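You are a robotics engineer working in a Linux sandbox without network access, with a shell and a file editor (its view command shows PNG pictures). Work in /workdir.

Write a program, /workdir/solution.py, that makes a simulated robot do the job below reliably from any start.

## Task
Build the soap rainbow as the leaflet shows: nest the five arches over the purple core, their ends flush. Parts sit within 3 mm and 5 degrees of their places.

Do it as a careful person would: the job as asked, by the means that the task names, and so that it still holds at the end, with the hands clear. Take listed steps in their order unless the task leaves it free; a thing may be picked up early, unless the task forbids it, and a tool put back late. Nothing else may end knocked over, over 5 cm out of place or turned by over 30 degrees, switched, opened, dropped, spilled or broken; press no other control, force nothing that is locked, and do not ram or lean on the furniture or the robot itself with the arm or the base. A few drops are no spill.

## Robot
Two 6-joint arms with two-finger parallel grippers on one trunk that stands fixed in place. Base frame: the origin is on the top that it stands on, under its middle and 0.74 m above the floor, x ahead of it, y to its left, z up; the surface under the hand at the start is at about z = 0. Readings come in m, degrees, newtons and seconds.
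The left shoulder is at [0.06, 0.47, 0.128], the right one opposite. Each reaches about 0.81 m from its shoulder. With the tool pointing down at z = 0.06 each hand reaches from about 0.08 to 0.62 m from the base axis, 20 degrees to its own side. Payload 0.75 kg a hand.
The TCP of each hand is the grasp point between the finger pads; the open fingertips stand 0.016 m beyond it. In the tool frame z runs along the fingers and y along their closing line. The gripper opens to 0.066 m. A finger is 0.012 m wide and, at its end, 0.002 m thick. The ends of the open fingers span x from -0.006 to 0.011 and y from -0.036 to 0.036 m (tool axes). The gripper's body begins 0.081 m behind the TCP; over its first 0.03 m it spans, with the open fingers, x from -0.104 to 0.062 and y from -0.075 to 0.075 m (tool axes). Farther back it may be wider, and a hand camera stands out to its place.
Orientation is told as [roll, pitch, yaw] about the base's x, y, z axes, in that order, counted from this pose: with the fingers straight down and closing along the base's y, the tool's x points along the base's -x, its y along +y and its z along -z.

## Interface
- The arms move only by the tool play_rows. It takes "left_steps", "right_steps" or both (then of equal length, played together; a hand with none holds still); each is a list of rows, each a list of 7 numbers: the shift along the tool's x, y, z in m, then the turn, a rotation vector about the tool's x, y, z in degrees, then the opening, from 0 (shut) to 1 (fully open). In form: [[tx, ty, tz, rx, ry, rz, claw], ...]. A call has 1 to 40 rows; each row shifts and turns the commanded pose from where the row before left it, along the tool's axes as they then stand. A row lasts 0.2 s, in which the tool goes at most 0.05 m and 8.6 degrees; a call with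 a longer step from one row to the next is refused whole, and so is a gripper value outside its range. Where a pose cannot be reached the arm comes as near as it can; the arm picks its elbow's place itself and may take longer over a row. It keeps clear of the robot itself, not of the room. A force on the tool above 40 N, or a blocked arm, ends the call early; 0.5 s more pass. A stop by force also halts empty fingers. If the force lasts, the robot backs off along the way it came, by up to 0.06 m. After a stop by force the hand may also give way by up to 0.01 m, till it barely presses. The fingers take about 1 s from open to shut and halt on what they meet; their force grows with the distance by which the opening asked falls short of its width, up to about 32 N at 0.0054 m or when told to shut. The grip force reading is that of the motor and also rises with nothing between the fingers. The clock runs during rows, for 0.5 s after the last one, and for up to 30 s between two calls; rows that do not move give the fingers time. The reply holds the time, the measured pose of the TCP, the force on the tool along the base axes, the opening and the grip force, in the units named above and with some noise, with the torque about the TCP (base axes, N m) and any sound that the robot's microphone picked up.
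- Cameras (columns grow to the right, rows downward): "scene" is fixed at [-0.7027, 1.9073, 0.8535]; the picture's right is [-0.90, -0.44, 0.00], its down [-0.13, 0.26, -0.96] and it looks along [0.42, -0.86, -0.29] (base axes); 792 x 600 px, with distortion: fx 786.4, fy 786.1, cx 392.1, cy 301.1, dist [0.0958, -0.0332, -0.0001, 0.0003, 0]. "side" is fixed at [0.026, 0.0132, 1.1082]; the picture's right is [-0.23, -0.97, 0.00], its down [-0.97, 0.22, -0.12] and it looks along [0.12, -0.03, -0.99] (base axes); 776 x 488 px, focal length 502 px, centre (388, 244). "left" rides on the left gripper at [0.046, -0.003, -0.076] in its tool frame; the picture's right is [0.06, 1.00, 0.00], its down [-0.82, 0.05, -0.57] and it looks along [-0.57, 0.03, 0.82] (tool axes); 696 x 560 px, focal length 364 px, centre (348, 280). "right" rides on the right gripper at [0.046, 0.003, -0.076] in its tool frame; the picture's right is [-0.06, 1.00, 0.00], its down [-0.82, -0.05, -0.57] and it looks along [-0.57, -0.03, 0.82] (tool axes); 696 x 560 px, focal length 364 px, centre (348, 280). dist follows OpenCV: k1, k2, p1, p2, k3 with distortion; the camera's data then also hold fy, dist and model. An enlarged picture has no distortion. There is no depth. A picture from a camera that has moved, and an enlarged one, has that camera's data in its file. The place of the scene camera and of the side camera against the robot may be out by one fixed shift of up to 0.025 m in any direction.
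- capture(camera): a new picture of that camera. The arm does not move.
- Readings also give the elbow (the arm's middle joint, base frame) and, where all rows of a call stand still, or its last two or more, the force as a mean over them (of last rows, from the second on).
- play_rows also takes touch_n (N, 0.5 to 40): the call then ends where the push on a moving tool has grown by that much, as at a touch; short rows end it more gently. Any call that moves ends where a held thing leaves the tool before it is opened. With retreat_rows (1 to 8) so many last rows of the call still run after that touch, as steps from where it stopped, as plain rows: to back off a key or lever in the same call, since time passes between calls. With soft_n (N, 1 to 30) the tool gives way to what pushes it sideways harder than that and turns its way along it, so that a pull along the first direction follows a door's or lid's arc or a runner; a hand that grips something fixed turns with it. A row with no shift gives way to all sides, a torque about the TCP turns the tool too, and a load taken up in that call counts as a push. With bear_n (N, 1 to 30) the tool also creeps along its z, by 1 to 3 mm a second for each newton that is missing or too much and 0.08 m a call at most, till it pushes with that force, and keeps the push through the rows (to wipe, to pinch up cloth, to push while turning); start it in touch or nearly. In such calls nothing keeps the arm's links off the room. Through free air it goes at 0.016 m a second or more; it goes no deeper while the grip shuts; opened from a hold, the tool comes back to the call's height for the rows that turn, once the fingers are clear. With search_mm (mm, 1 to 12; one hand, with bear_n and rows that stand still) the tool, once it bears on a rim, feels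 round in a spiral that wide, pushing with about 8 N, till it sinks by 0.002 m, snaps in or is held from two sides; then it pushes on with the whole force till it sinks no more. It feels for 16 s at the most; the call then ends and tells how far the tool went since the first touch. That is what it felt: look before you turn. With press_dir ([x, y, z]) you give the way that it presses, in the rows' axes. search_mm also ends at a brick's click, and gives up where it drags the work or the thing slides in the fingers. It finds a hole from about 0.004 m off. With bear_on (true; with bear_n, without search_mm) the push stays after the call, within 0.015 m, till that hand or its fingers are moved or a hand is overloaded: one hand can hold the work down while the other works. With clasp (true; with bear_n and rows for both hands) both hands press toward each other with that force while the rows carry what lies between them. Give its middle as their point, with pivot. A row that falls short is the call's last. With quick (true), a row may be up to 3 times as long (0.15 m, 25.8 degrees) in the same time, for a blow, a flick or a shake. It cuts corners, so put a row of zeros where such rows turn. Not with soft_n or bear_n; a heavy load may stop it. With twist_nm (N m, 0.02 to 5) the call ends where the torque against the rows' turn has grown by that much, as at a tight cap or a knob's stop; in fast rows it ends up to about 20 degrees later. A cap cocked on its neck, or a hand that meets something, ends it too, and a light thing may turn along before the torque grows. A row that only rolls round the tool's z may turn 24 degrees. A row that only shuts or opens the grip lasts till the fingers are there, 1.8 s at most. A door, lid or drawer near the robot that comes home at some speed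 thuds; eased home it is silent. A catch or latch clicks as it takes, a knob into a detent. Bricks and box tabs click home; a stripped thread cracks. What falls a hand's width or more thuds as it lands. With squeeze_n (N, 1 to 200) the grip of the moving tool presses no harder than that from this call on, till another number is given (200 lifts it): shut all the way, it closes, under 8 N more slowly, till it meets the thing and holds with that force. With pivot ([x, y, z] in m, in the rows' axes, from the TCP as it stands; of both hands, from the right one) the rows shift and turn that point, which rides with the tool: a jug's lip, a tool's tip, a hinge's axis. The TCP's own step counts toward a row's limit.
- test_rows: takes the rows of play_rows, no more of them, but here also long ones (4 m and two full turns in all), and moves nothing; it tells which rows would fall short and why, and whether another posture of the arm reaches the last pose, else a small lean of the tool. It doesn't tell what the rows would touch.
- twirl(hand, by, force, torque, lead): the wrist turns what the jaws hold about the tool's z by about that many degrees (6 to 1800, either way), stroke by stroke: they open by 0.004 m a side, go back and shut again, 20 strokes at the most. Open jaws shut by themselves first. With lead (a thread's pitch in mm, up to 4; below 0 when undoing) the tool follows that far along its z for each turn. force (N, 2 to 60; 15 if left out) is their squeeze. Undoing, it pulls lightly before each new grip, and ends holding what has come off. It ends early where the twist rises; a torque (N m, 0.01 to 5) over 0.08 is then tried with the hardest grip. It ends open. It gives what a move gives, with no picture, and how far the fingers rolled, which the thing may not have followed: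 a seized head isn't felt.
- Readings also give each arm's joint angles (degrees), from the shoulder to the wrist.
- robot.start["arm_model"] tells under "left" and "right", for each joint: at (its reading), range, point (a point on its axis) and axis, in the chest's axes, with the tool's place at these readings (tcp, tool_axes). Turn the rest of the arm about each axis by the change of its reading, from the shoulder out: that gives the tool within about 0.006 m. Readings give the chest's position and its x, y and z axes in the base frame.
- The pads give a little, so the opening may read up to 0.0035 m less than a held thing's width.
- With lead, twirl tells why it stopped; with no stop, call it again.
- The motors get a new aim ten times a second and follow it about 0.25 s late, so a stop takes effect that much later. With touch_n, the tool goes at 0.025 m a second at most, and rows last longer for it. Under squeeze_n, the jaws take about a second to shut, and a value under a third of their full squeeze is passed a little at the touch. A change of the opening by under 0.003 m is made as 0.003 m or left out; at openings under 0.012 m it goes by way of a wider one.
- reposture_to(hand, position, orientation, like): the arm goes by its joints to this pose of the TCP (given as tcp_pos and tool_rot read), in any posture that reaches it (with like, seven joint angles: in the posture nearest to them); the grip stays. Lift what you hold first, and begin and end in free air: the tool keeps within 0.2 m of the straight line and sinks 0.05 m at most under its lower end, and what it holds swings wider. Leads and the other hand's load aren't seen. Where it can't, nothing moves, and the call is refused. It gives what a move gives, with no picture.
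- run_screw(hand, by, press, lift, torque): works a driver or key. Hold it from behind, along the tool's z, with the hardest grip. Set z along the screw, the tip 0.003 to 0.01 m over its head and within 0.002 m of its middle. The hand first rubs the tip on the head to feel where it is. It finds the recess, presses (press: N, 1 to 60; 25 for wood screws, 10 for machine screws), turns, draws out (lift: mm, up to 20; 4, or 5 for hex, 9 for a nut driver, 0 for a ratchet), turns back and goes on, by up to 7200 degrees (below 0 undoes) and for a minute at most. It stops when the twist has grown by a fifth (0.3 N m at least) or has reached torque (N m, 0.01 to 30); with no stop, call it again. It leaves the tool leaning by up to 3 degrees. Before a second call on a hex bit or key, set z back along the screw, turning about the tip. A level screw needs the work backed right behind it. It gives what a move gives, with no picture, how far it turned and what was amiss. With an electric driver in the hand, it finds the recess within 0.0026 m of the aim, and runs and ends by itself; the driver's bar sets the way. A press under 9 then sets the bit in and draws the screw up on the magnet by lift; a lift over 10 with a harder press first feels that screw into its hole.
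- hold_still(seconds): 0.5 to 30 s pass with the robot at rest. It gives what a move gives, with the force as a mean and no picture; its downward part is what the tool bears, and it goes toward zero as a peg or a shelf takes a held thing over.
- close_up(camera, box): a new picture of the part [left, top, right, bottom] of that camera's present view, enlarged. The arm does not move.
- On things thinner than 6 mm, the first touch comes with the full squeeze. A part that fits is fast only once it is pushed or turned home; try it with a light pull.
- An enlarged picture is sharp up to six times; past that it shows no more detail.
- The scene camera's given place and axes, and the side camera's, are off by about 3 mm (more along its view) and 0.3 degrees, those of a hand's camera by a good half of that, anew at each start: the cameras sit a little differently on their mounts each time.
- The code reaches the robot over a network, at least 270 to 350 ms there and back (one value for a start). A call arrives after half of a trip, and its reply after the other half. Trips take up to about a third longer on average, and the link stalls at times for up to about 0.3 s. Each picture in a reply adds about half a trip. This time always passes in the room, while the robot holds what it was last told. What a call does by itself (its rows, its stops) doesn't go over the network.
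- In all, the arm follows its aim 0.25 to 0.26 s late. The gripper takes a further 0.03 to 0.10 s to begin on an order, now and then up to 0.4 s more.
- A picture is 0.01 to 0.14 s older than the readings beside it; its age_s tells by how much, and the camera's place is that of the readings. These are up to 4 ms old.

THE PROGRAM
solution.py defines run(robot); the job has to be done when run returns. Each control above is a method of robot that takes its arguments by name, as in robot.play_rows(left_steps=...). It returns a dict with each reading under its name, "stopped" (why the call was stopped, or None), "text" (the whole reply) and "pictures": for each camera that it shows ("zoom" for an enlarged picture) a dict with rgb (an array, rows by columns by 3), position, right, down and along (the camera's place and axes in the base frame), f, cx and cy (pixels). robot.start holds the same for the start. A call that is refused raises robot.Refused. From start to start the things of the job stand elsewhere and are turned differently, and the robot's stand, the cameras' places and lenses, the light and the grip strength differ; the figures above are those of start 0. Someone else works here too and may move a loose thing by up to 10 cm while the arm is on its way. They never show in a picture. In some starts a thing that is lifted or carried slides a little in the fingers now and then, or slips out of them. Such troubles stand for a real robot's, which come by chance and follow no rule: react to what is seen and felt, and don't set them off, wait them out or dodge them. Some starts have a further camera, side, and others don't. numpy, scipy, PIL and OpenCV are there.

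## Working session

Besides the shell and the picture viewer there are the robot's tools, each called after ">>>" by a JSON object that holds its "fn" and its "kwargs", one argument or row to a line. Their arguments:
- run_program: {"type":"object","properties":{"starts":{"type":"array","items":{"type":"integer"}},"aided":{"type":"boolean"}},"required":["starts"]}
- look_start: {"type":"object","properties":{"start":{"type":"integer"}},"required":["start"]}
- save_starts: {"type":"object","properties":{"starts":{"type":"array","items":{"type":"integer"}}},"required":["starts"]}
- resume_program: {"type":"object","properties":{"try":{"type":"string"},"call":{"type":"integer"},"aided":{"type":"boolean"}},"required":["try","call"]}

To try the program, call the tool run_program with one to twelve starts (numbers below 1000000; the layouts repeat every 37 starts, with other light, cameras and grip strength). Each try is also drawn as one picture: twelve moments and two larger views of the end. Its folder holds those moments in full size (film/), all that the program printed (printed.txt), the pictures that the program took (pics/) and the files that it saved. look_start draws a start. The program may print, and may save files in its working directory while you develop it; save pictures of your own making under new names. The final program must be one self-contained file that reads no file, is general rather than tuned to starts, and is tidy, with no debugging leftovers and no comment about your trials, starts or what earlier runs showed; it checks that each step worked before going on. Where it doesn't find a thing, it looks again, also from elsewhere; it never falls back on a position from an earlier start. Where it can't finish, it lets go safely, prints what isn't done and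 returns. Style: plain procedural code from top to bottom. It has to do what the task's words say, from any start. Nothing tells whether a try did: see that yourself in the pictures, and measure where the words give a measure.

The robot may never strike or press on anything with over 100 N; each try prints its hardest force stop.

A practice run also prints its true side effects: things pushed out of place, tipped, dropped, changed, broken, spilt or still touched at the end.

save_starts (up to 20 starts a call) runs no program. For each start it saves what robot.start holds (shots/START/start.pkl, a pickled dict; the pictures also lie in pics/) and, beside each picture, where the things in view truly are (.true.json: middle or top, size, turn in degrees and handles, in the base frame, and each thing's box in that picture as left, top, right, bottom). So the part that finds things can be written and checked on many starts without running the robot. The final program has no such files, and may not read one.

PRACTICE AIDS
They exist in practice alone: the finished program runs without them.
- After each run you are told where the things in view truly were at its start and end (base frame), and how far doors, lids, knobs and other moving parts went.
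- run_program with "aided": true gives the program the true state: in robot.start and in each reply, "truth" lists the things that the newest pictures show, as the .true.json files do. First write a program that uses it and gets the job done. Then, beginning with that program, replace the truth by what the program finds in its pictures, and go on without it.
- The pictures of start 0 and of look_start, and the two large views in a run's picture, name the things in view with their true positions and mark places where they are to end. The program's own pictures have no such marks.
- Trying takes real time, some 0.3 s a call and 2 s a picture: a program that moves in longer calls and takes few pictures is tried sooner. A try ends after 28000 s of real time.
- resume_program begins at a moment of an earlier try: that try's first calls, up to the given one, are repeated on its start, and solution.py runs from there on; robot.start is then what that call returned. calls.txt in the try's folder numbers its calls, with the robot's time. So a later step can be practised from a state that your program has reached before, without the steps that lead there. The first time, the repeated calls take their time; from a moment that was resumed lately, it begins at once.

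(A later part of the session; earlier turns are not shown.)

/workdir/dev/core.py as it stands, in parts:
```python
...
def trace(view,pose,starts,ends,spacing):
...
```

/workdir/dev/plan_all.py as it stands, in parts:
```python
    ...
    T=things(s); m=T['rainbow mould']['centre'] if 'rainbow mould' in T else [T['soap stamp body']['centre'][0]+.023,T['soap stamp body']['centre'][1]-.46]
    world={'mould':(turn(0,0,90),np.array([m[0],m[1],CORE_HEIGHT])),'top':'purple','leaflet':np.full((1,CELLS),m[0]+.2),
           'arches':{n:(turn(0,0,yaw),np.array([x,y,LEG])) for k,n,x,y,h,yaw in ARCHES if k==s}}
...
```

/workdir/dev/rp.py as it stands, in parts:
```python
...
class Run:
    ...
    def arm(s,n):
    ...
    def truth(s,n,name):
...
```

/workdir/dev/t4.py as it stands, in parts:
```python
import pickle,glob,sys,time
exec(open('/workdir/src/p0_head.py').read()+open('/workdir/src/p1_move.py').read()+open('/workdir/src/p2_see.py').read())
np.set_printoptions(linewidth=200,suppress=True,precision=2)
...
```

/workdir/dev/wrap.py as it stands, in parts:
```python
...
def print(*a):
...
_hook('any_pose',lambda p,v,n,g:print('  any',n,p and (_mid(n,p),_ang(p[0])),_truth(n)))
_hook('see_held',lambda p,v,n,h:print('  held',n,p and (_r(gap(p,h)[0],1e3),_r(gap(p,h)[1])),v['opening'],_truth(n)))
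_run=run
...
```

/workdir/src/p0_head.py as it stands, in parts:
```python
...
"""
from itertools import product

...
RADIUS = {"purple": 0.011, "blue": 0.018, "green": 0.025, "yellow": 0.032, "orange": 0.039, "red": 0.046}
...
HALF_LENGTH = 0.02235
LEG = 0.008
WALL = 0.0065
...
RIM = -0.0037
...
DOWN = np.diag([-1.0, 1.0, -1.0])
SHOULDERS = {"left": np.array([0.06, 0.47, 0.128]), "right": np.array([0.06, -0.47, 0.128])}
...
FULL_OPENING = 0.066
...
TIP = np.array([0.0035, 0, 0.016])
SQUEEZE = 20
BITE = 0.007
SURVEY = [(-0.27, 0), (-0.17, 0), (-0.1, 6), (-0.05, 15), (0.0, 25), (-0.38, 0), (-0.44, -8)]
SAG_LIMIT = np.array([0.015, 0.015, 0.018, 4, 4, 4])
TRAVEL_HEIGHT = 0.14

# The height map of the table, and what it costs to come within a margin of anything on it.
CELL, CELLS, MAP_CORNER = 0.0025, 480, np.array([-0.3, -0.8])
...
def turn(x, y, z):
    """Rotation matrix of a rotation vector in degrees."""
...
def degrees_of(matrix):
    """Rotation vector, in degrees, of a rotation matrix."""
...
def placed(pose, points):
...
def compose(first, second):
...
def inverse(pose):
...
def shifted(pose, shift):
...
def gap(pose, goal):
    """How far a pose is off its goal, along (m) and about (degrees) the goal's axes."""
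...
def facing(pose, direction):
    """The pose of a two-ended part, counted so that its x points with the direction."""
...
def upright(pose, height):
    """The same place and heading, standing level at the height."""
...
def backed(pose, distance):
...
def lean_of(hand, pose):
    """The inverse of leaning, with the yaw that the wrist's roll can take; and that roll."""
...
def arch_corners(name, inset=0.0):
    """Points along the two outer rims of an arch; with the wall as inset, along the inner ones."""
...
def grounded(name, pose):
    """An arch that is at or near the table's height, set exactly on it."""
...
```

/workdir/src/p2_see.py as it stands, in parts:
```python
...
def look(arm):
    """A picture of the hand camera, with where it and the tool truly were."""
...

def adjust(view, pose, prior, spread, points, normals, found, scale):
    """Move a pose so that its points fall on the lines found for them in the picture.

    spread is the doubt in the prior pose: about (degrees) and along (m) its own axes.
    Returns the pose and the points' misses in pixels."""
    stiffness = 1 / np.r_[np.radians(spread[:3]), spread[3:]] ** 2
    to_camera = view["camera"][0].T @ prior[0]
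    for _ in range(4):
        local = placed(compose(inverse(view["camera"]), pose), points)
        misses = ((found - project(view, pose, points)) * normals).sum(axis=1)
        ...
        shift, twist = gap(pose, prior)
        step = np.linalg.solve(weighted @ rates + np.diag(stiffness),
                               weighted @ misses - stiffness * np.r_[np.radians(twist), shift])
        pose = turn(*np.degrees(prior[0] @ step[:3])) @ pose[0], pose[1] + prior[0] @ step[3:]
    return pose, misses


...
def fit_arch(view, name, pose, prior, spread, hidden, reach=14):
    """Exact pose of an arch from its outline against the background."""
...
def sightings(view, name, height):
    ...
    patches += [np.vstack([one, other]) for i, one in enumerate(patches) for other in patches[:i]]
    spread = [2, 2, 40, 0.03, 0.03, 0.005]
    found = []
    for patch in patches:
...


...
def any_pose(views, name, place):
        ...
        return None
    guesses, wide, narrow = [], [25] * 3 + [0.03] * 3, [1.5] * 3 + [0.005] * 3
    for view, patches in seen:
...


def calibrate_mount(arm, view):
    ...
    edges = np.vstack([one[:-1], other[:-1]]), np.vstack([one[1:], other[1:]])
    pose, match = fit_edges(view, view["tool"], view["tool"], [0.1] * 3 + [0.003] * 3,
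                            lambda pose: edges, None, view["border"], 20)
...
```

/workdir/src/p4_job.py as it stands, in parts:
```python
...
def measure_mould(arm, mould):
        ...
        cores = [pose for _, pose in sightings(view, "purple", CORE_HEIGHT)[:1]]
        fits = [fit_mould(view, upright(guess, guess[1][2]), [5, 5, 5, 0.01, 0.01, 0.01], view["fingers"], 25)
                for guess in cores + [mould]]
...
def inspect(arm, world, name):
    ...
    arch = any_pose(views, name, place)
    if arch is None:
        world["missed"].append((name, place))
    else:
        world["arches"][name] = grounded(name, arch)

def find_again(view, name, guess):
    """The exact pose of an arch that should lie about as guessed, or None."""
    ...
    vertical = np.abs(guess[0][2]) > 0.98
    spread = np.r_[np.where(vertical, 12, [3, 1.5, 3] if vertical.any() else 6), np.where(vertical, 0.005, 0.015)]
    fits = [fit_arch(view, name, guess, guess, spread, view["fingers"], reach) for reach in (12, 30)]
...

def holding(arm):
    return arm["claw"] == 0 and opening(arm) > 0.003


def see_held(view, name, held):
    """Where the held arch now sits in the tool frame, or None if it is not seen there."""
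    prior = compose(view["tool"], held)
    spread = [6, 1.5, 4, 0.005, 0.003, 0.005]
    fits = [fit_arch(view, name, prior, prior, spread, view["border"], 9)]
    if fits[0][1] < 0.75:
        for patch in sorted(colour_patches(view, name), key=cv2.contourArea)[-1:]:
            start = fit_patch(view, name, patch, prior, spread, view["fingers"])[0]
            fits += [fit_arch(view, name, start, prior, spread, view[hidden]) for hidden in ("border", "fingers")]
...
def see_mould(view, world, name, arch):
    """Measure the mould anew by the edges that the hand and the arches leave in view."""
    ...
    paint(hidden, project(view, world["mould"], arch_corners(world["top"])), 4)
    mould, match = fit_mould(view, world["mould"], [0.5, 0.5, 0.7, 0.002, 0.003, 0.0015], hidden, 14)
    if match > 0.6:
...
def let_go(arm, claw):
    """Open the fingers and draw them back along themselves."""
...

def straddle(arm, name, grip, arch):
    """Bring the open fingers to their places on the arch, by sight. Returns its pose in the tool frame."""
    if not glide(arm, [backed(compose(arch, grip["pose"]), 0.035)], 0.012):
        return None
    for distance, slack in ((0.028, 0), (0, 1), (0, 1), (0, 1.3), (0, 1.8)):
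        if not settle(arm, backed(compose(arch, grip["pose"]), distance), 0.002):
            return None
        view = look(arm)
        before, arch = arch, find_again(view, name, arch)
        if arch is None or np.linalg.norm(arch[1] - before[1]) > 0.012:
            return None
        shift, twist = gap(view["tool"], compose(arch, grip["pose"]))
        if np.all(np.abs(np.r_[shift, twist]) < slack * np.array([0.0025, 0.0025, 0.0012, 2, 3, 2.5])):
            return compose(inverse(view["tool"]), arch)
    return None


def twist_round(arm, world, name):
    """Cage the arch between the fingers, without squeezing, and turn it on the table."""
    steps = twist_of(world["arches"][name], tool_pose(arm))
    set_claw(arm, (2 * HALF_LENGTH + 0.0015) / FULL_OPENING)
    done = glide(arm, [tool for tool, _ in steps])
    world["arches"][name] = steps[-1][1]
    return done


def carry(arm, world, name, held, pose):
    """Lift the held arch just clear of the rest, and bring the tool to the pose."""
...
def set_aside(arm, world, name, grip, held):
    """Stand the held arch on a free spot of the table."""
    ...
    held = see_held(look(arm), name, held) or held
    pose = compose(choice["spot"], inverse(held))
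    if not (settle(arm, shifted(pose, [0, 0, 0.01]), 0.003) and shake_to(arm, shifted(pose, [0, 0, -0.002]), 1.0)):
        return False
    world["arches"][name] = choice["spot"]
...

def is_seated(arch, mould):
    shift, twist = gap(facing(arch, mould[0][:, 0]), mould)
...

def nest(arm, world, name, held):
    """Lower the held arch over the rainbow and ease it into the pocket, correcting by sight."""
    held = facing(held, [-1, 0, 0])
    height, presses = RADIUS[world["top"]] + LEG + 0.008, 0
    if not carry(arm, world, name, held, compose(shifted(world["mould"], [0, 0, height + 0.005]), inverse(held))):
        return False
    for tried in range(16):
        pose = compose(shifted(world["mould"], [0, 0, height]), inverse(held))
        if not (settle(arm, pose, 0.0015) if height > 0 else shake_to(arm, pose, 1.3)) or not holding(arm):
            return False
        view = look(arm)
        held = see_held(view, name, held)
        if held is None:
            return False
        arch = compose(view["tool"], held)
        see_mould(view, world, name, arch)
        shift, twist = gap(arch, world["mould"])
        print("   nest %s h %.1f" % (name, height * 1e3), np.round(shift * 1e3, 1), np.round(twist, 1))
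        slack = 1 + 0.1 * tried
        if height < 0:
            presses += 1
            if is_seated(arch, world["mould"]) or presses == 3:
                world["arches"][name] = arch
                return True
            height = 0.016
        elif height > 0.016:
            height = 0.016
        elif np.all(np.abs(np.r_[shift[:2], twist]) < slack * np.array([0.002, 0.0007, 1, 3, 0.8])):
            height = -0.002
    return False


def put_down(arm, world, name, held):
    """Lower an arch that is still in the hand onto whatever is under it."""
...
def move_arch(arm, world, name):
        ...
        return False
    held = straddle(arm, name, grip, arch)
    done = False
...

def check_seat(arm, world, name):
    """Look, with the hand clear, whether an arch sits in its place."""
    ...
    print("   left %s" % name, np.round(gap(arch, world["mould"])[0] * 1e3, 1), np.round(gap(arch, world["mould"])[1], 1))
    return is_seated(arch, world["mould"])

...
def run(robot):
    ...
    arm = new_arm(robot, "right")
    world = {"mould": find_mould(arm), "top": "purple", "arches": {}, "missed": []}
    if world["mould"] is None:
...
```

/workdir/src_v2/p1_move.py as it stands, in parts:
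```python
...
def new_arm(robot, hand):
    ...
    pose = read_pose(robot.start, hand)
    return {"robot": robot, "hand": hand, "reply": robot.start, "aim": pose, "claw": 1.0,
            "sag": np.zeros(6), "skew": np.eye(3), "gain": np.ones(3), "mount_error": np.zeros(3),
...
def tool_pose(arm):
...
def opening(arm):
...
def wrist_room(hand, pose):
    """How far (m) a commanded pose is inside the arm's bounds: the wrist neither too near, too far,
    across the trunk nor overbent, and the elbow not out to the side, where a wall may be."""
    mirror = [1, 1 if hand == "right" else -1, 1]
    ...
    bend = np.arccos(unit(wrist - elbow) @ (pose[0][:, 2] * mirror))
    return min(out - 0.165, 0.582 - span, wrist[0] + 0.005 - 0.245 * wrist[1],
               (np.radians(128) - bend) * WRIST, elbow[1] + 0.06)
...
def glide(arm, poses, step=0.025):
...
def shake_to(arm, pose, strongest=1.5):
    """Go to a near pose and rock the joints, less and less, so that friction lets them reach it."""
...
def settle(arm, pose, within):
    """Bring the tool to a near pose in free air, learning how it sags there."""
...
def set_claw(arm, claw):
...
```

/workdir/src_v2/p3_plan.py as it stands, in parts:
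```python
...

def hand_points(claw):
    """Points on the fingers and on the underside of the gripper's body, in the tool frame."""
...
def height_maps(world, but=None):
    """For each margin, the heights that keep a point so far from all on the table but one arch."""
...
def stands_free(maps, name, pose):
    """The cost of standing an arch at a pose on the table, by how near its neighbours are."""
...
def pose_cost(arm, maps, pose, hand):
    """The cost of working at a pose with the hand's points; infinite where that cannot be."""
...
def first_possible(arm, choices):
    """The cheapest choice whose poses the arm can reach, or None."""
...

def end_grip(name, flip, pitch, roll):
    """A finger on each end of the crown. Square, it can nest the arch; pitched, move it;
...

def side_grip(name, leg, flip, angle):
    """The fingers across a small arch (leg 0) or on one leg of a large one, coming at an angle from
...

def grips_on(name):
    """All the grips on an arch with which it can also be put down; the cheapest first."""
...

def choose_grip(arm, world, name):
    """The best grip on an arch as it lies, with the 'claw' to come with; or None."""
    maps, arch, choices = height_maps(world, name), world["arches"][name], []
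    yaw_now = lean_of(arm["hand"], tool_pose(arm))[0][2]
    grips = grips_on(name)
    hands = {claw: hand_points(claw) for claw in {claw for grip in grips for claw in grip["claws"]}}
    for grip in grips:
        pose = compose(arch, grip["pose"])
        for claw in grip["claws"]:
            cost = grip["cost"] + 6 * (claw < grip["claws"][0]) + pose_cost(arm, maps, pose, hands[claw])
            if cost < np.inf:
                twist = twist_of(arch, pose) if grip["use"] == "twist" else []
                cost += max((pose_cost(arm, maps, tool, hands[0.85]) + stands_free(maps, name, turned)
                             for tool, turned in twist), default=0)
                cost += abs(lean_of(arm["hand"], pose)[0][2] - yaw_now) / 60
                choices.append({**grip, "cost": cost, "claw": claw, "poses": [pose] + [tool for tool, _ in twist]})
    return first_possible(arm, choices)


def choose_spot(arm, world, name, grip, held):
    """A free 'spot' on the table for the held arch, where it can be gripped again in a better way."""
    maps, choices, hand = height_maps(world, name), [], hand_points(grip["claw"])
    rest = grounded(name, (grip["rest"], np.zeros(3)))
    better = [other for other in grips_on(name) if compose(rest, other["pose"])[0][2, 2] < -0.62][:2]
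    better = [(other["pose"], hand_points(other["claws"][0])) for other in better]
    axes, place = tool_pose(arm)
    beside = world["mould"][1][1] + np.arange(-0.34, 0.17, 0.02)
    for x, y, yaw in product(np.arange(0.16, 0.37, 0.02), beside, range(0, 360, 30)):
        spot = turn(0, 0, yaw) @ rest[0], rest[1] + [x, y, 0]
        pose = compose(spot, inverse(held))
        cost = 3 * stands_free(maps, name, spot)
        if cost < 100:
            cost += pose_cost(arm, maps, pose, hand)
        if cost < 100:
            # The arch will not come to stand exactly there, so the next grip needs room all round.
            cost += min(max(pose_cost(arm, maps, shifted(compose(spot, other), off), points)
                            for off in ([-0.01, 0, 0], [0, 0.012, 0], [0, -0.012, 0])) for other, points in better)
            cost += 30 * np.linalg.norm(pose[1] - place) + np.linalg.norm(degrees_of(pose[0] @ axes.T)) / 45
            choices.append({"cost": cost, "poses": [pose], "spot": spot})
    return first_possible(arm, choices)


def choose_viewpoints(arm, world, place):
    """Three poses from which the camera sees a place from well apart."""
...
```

```bash
cd /workdir && python3 - <<'EOF'
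def edit(f,*pairs):
    p=open(f).read()
    for a,b in pairs:
        if isinstance(a,tuple): a=p[p.index(a[0]):p.index(a[1])]
        assert p.count(a)>=1,(f,a)
        p=p.replace(a,b)
    open(f,'w').write(p)
open('dev/ed.py','w').write('''def edit(f,*pairs):
    f='/workdir/src/'+f; p=open(f).read()
    for a,b in pairs:
        if isinstance(a,tuple): a=p[p.index(a[0]):p.index(a[1]) if a[1] else None]
        assert p.count(a)>=1,(f,a)
        p=p.replace(a,b)
    open(f,'w').write(p)
''')
edit('src/p0_head.py',('from itertools import product','from functools import lru_cache\nfrom itertools import product'),('BITE = 0.007','BITE = 0.01'))
edit('src/p1_move.py',
('''    """How far (m) a commanded pose is inside the arm's bounds: the wrist neither too near, too far,
    across the trunk nor overbent, and the elbow not out to the side, where a wall may be."""''',
'''    """How far (m) a commanded pose is inside the arm's bounds: the wrist neither too near, too far, across
    the trunk nor overbent, the gripper off the shoulder, and the elbow not out where a wall may be."""'''),
('''    return min(out - 0.165, 0.582 - span,''','''    body = np.linalg.norm((backed(pose, 0.11)[1] - SHOULDERS[hand])[:2])
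    return min(out - 0.165, body - 0.17, 0.582 - span,'''),
('"aim": pose, "claw": 1.0,','"aim": pose, "claw": 1.0, "width": 0.0,'))
edit('src/p2_see.py',
(('def adjust(','    to_camera ='),'''def firmness(degrees, metres, frame=(np.eye(3), np.zeros(3))):
    """How firmly a guessed pose is believed, from the doubt in it about and along the axes of a frame on it."""
    axes, pivot = frame
    moves = np.block([[axes.T, np.zeros((3, 3))], [axes.T @ np.cross(np.eye(3), pivot).T, axes.T]])
    moves = moves / np.r_[np.radians(degrees) * np.ones(3), metres * np.ones(3)][:, None]
    return moves.T @ moves


def adjust(view, pose, prior, belief, points, normals, found, scale):
    """Move a pose so that its points fall on the lines found for them in the picture, against the
    firmness of the belief in a prior pose. Returns the pose and the points' misses in pixels."""
'''),
('''        step = np.linalg.solve(weighted @ rates + np.diag(stiffness),
                               weighted @ misses - stiffness * np.r_[np.radians(twist), shift])''',
'''        step = np.linalg.solve(weighted @ rates + belief, weighted @ misses - belief @ np.r_[np.radians(twist), shift])'''),
('spread = [2, 2, 40, 0.03, 0.03, 0.005]','belief = firmness([2, 2, 40], [0.03, 0.03, 0.005])'),
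('[25] * 3 + [0.03] * 3, [1.5] * 3 + [0.005] * 3','firmness(25, 0.03), firmness(1.5, 0.005)'),
('[0.1] * 3 + [0.003] * 3','firmness(0.1, 0.003)'),
('spread','belief'))
edit('src/p3_plan.py',
(('def end_grip(','def side_grip('),'''def end_grip(name, yaw, pitch, roll):
    """A finger on each end of the crown. Square, it can nest the arch; pitched, move it. Rolled or
    askew, the soap would squirt out, so it can only twist the arch round on the table."""
    askew = abs((yaw + 90) % 180 - 90)
    use = "twist" if askew or abs(roll) > 8 else "move" if abs(pitch) > 7 or abs(roll) > 4 else "nest"
    axes = turn(0, 0, yaw) @ turn(0, pitch, 0) @ turn(roll, 0, 0) @ DOWN
    rise = HALF_LENGTH * abs(np.sin(np.radians(roll)))
    bite = {"nest": BITE - rise, "move": BITE + 0.004, "twist": WALL + rise}[use]
    return {"pose": (axes, [0, 0, RADIUS[name] - WALL / 2] + axes @ ([0, 0, bite - WALL / 2] - TIP)), "use": use,
            "cost": {"nest": 0, "move": 25, "twist": 60}[use] + 0.7 * abs(pitch) + 1.5 * abs(roll) + askew,
            "claws": (1.0,) if askew else (1.0, 0.85), "rest": np.eye(3)}


'''),
('def hand_points(','@lru_cache\ndef hand_points('),
(('def grips_on(','def choose_grip('),'''@lru_cache
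def grips_on(name):
    """All the grips on an arch with which it can also be put down; the cheapest first."""
    grips = [end_grip(name, flip + askew, pitch, roll) for flip, askew, pitch, roll
             in product((0, 180), (0, -20, 20), range(-42, 43, 7), range(-32, 33, 4)) if not askew or abs(roll) <= 20]
    legs = (0,) if 2 * RADIUS[name] < FULL_OPENING - 0.012 else (-1, 1)
    grips += [side_grip(name, leg, flip, angle) for leg, flip, angle in product(legs, (0, 180), range(-165, 181, 15))
              if leg == 0 or abs(angle) >= 45]
    return sorted((grip for grip in grips if 0.001 < placed(
        compose(grounded(name, (grip["rest"], np.zeros(3))), grip["pose"]), hand_points(grip["claws"][-1]))[:, 2].min()),
        key=lambda grip: grip["cost"])


def twist_of(arch, pose):
    """The tool's and the arch's poses while the wrist rolls till the fingers' closing line is level."""
    roll = (np.degrees(np.arctan2(pose[0][2, 1], pose[0][2, 0] + 1e-6)) + 90) % 180 - 90
    tools = [(pose[0] @ turn(0, 0, angle), pose[1]) for angle in np.linspace(0, roll, 5)]
    return [(tool, (upright(tool, 0)[0], arch[1])) for tool in tools]


'''),
(('def choose_grip(','def choose_viewpoints('),'''def choose_grip(arm, world, name):
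    """The best grip on an arch as it lies, with the 'claw' to come with; or None."""
    maps, arch, choices = height_maps(world, name), world["arches"][name], []
    yaw_now = lean_of(arm["hand"], tool_pose(arm))[0][2]
    for grip in grips_on(name):
        if grip["use"] == "twist" and arch[0][2, 2] < 0.98:
            continue
        pose = compose(arch, grip["pose"])
        for claw in grip["claws"]:
            cost = grip["cost"] + 6 * (claw < grip["claws"][0]) + pose_cost(arm, maps, pose, hand_points(claw))
            if cost < np.inf:
                twist = twist_of(arch, pose) if grip["use"] == "twist" else []
                cost += max((pose_cost(arm, maps, tool, hand_points(0.85)) + stands_free(maps, name, turned)
                             for tool, turned in twist), default=0)
                cost += abs(lean_of(arm["hand"], pose)[0][2] - yaw_now) / 60
                cost += sum(8 for failed in world["failed"]
                            if np.linalg.norm(failed[1] - pose[1]) < 0.015 and np.trace(failed[0].T @ pose[0]) > 2.9)
                choices.append({**grip, "cost": cost, "claw": claw, "poses": [pose] + [tool for tool, _ in twist[1:]]})
    return first_possible(arm, choices)


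def choose_spot(arm, world, name, grip, held):
    """A free 'spot' on the table for the held arch, where it can be gripped again in a better way."""
    maps, choices, hand = height_maps(world, name), [], hand_points(grip["claw"])
    rest = grounded(name, (grip["rest"], np.zeros(3)))
    better = [other for other in grips_on(name)
              if other["use"] != "twist" and compose(rest, other["pose"])[0][2, 2] < -0.62][:2]
    clear = [0, 0, max(0.002 - placed(compose(rest, inverse(held)), hand)[:, 2].min(), 0)]
    axes, place = tool_pose(arm)
    beside = world["mould"][1][1] + np.arange(-0.34, 0.17, 0.02)
    for x, y, yaw in product(np.arange(0.16, 0.37, 0.02), beside, range(0, 360, 30)):
        spot = turn(0, 0, yaw) @ rest[0], rest[1] + [x, y, 0]
        pose = shifted(compose(spot, inverse(held)), clear)
        cost = 3 * stands_free(maps, name, spot)
        if cost < 200:
            cost += pose_cost(arm, maps, pose, hand)
        if cost < 200:
            # The arch will not come to stand exactly there, so the next grip needs room all round.
            cost += min(max(pose_cost(arm, maps, shifted(compose(spot, other["pose"]), off), hand_points(other["claws"][0]))
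                            for off in ([-0.01, 0, 0], [0, 0.015, 0], [0, -0.012, 0])) for other in better)
            cost += 30 * (np.linalg.norm(pose[1] - place) + abs(x - 0.26)) + np.linalg.norm(degrees_of(pose[0] @ axes.T)) / 45
            choices.append({"cost": cost, "poses": [pose], "spot": spot})
    return first_possible(arm, choices)


'''))
edit('src/p4_job.py',
('[5, 5, 5, 0.01, 0.01, 0.01]','firmness(5, 0.01)'),
('[0.5, 0.5, 0.7, 0.002, 0.003, 0.0015]','firmness([0.5, 0.5, 0.7], [0.002, 0.003, 0.0015])'),
('spread = np.r_[np.where(vertical, 12, [3, 1.5, 3] if vertical.any() else 6), np.where(vertical, 0.005, 0.015)]',
 'belief = firmness(np.where(vertical, 12, [3, 1.5, 3] if vertical.any() else 6), np.where(vertical, 0.005, 0.015))'),
(('def holding(','    fits = [fit_arch(view, name, prior'),'''def holding(arm):
    """Whether the fingers are still as far apart as when they shut on an arch."""
    return arm["claw"] == 0 and opening(arm) > max(arm["width"] - 0.004, 0.003)


def see_held(view, name, held, lifted=True):
    """Where the held arch now sits in the tool frame, or None if it is not seen there.
    Once lifted, it may have slid along the fingers or swung about the line between their pads."""
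    prior = compose(view["tool"], held)
    pads = compose(inverse(held), (np.eye(3), TIP - [0, 0, BITE - WALL / 2]))
    belief = firmness([4, 8, 4], [0.001, 0.002, 0.005], pads) if lifted else firmness([5, 1.5, 4], 0.004)
'''),
('spread','belief'),
(('def straddle(','def twist_round('),'''def straddle(arm, name, grip, arch):
    """Bring the open fingers to their places on the arch, by sight. Returns its pose in the tool frame."""
    if not glide(arm, [backed(compose(arch, grip["pose"]), 0.04)], 0.012):
        return None
    allowed = np.array([0.0025, 0.0025, 0.0012, 2, 3, 2.5]) * (1 if grip["use"] == "nest" else 1.5)
    for distance, slack in ((0.032, 0), (0, 1), (0, 1), (0, 1.3), (0, 1.8)):
        if not settle(arm, backed(compose(arch, grip["pose"]), distance), 0.002):
            return None
        view = look(arm)
        before, arch = arch, find_again(view, name, arch)
        if arch is None or np.linalg.norm(arch[1] - before[1]) > 0.014:
            return None
        if np.all(np.abs(np.r_[gap(view["tool"], compose(arch, grip["pose"]))]) < slack * allowed):
            return compose(inverse(view["tool"]), arch)
    return None


def grasp(arm, name, held):
    """Shut the fingers. Returns where the arch then sits between them, or None."""
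    shut = set_claw(arm, 0.0)
    arm["width"] = opening(arm)
    return see_held(look(arm), name, held, lifted=False) if shut and holding(arm) else None


'''),
('''    pose = compose(choice["spot"], inverse(held))
''','''    pose = compose(choice["spot"], inverse(held))
    pose = shifted(pose, [0, 0, max(0.002 - placed(pose, hand_points(grip["claw"]))[:, 2].min(), 0)])
'''),
(('def is_seated(','def put_down('),'''def nest(arm, world, name, held):
    """Lower the held arch over the rainbow and ease it into the pocket, correcting by sight."""
    held = facing(held, [-1, 0, 0])
    height, presses = RADIUS[world["top"]] + LEG + 0.008, 0
    if not carry(arm, world, name, held, compose(shifted(world["mould"], [0, 0, height + 0.005]), inverse(held))):
        return False
    for tried in range(16):
        pose = compose(shifted(world["mould"], [0, 0, height]), inverse(held))
        if not (settle(arm, pose, 0.0015) if height > 0 else shake_to(arm, pose, 1.3)) or not holding(arm):
            return False
        view = look(arm)
        held = see_held(view, name, held)
        if held is None:
            return False
        arch = compose(view["tool"], held)
        see_mould(view, world, name, arch)
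        shift, twist = gap(arch, world["mould"])
        print("   nest %s h %.1f" % (name, height * 1e3), np.round(shift * 1e3, 1), np.round(twist, 1))
        if height < 0:
            presses += 1
            if enters_pocket(name, arch, world["mould"]) or presses == 3:
                world["arches"][name] = world["mould"]
                return True
            height = HOVER
        elif height > HOVER:
            height = HOVER
        elif np.all(np.abs(np.r_[shift[:2], twist]) < (1 + tried / 10) * np.array([0.0015, 0.0006, 1, 3, 0.8])):
            height = -0.001
    return False


'''),
('def nest(','''def enters_pocket(name, arch, mould):
    """Whether both ends of an arch are down in the pocket, or its feet stand exactly over the opening."""
    feet = placed(compose(inverse(mould), arch), arch_corners(name).reshape(2, -1, 3)[:, [0, -1]])
    down, aside = feet[..., 2].min(axis=1).max(), np.abs(feet[..., 1]).max() - HALF_LENGTH
    return (down < RIM - 0.002 and aside < 0.002) or (down < RIM + 0.001 and aside < 0.0008)


def nest('''),
(('    held = straddle(arm','def check_seat('),'''    held, done = straddle(arm, name, grip, arch), False
    if held is not None and grip["use"] == "twist":
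        done = twist_round(arm, world, name)
    elif held is not None and (held := grasp(arm, name, held)) is not None:
        done = grip["use"] == "nest" and nest(arm, world, name, held)
        if not done and holding(arm):
            done = set_aside(arm, world, name, grip, held)
        if not done:
            world["arches"][name] = compose(tool_pose(arm), held)
        if not done and holding(arm):
            put_down(arm, world, name, held)
    let_go(arm, grip["claw"])
    if not done:
        world["failed"].append(grip["poses"][0])
    return done


'''),
('''    return is_seated(arch, world["mould"])''','''    shift, twist = gap(facing(arch, world["mould"][0][:, 0]), world["mould"])
    return np.all(np.abs(shift) < [0.0028, 0.0018, 0.0015]) and np.all(np.abs(twist) < [2, 10, 3])'''),
('''        if arch is None:
            break
        shift, twist''','''        if arch is None:
            world["failed"].append(grip["poses"][0])
            break
        shift, twist'''),
('"missed": []','"missed": [], "failed": []'))
edit('src/p0_head.py',('TRAVEL_HEIGHT = 0.14\n','TRAVEL_HEIGHT = 0.14\nHOVER = 0.016\n'))
EOF
sed -i "s/_hook('see_held',lambda p,v,n,h:/_hook('see_held',lambda p,v,n,h,**k:/" dev/wrap.py
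sed -i "s/'top':'purple','leaflet'/'top':'purple','failed':[],'leaflet'/" dev/plan_all.py
sh mk.sh; cat > dev/a1.py <<'EOF'
exec(open('/workdir/dev/rp.py').read())
import re
r=Run('014_start20')
held=None
for l in open(r.dir+'/dev.txt'):
    m=re.match(r'(\d+)\s+(grip|held) (\w+)',l)
    if not m or int(m[1])>330 or int(m[1])<45: continue
    n,name=int(m[1]),m[3]
    if m[2]=='grip': held=None; continue
    v=r.view(n); first=held is None
    if first:
        t=r.truth(n,name); 
        held=inverse(end_grip(name,0,0,0)['pose']); held=shifted(held,[0,0,.003])
        held=see_held(v,name,held,False)
        if held is None: continue
        a=compose(v['tool'],held); held=compose(inverse(v['tool']),upright(a,a[1][2]))
    h=see_held(v,name,held,not first)
    if h is None: print(n,None); continue
    held=h; a=compose(v['tool'],h)
    print(n,name,'first' if first else '','tilt %.1f'%np.degrees(np.arccos(a[0][2,2])),r.truth(n,name)['tilt'],end=' | ')
EOF
python3 dev/a1.py; echo; time python3 dev/plan_all.py 26
```

```text
58 blue first tilt 0.4 0 | 63 blue  tilt 1.1 1 | 65 blue  tilt 1.4 1 | 67 blue  tilt 1.2 0 | 69 blue  tilt 0.4 1 | 71 blue  tilt 4.6 7 | 73 blue  tilt 3.6 5 | 75 blue  tilt 2.7 4 | 77 blue  tilt 10.1 13 | 79 blue  tilt 16.4 12 | 81 blue  tilt 22.2 20 | 93 blue first tilt 5.6 6 | 97 blue  tilt 5.5 2 | 99 blue  tilt 1.3 1 | 102 blue  tilt 1.0 0 | 104 blue  tilt 5.5 8 | 106 blue  tilt 4.1 6 | 108 blue  tilt 15.7 15 | 110 blue  tilt 17.8 14 | 112 blue  tilt 25.7 22 | 124 blue first tilt 7.2 7 | 128 blue  tilt 3.6 1 | 130 blue  tilt 0.4 1 | 132 blue  tilt 7.1 10 | 134 blue  tilt 4.8 8 | 136 blue  tilt 19.6 19 | 138 blue  tilt 21.4 19 | 140 blue  tilt 22.1 20 | 142 blue  tilt 22.0 20 | 144 blue  tilt 27.2 24 | 156 blue first tilt 6.9 7 | 160 blue  tilt 2.5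 2 | 162 blue  tilt 1.5 1 | 164 blue  tilt 0.9 1 | 166 blue  tilt 10.0 13 | 168 blue  tilt 8.9 11 | 170 blue  tilt 24.8 23 | 172 blue  tilt 28.1 25 | 174 blue  tilt 30.2 27 | 176 blue  tilt 32.9 30 | 188 blue first tilt 0.8 0 | 192 blue  tilt 0.7 1 | 220 blue first tilt 0.6 0 | 224 blue  tilt 6.5 8 | 226 blue  tilt 1.9 3 | 228 blue  tilt 0.5 2 | 231 blue  tilt 0.1 1 | 233 blue  tilt 4.6 6 | 235 blue  tilt 3.6 4 | 237 blue  tilt 6.2 8 | 239 blue  tilt 4.9 6 | 241 blue  tilt 14.7 15 | 256 green first tilt 3.5 0 | 260 green  tilt 3.2 6 | 274 green first tilt 0.6 0 | 279 green  tilt 0.8 1 | 283 green  tilt 1.0 1 | 285 green  tilt 1.1 1 | 287 green  tilt 3.6 2 | 289 green  tilt 3.1 3 | 292 green  tilt 4.4 4 | 294 green  tilt 7.1 6 | 296 green  tilt 5.6 6 | 298 green  tilt 8.5 7 | 300 green  tilt 7.7 6 | 302 green  tilt 11.4 10 | 315 green first tilt 6.9 7 | 319 green  tilt 0.8 1 | 322 green  tilt 3.0 1 | 324 green  tilt 6.7 6 | 326 green  tilt 4.8 4 | 328 green  tilt 7.2 7 | 330 green  tilt 7.8 7 | 
26 b tw138/13 e55/9; g e56/5
real	0m12.476s
user	0m12.627s
sys	0m0.044s
```

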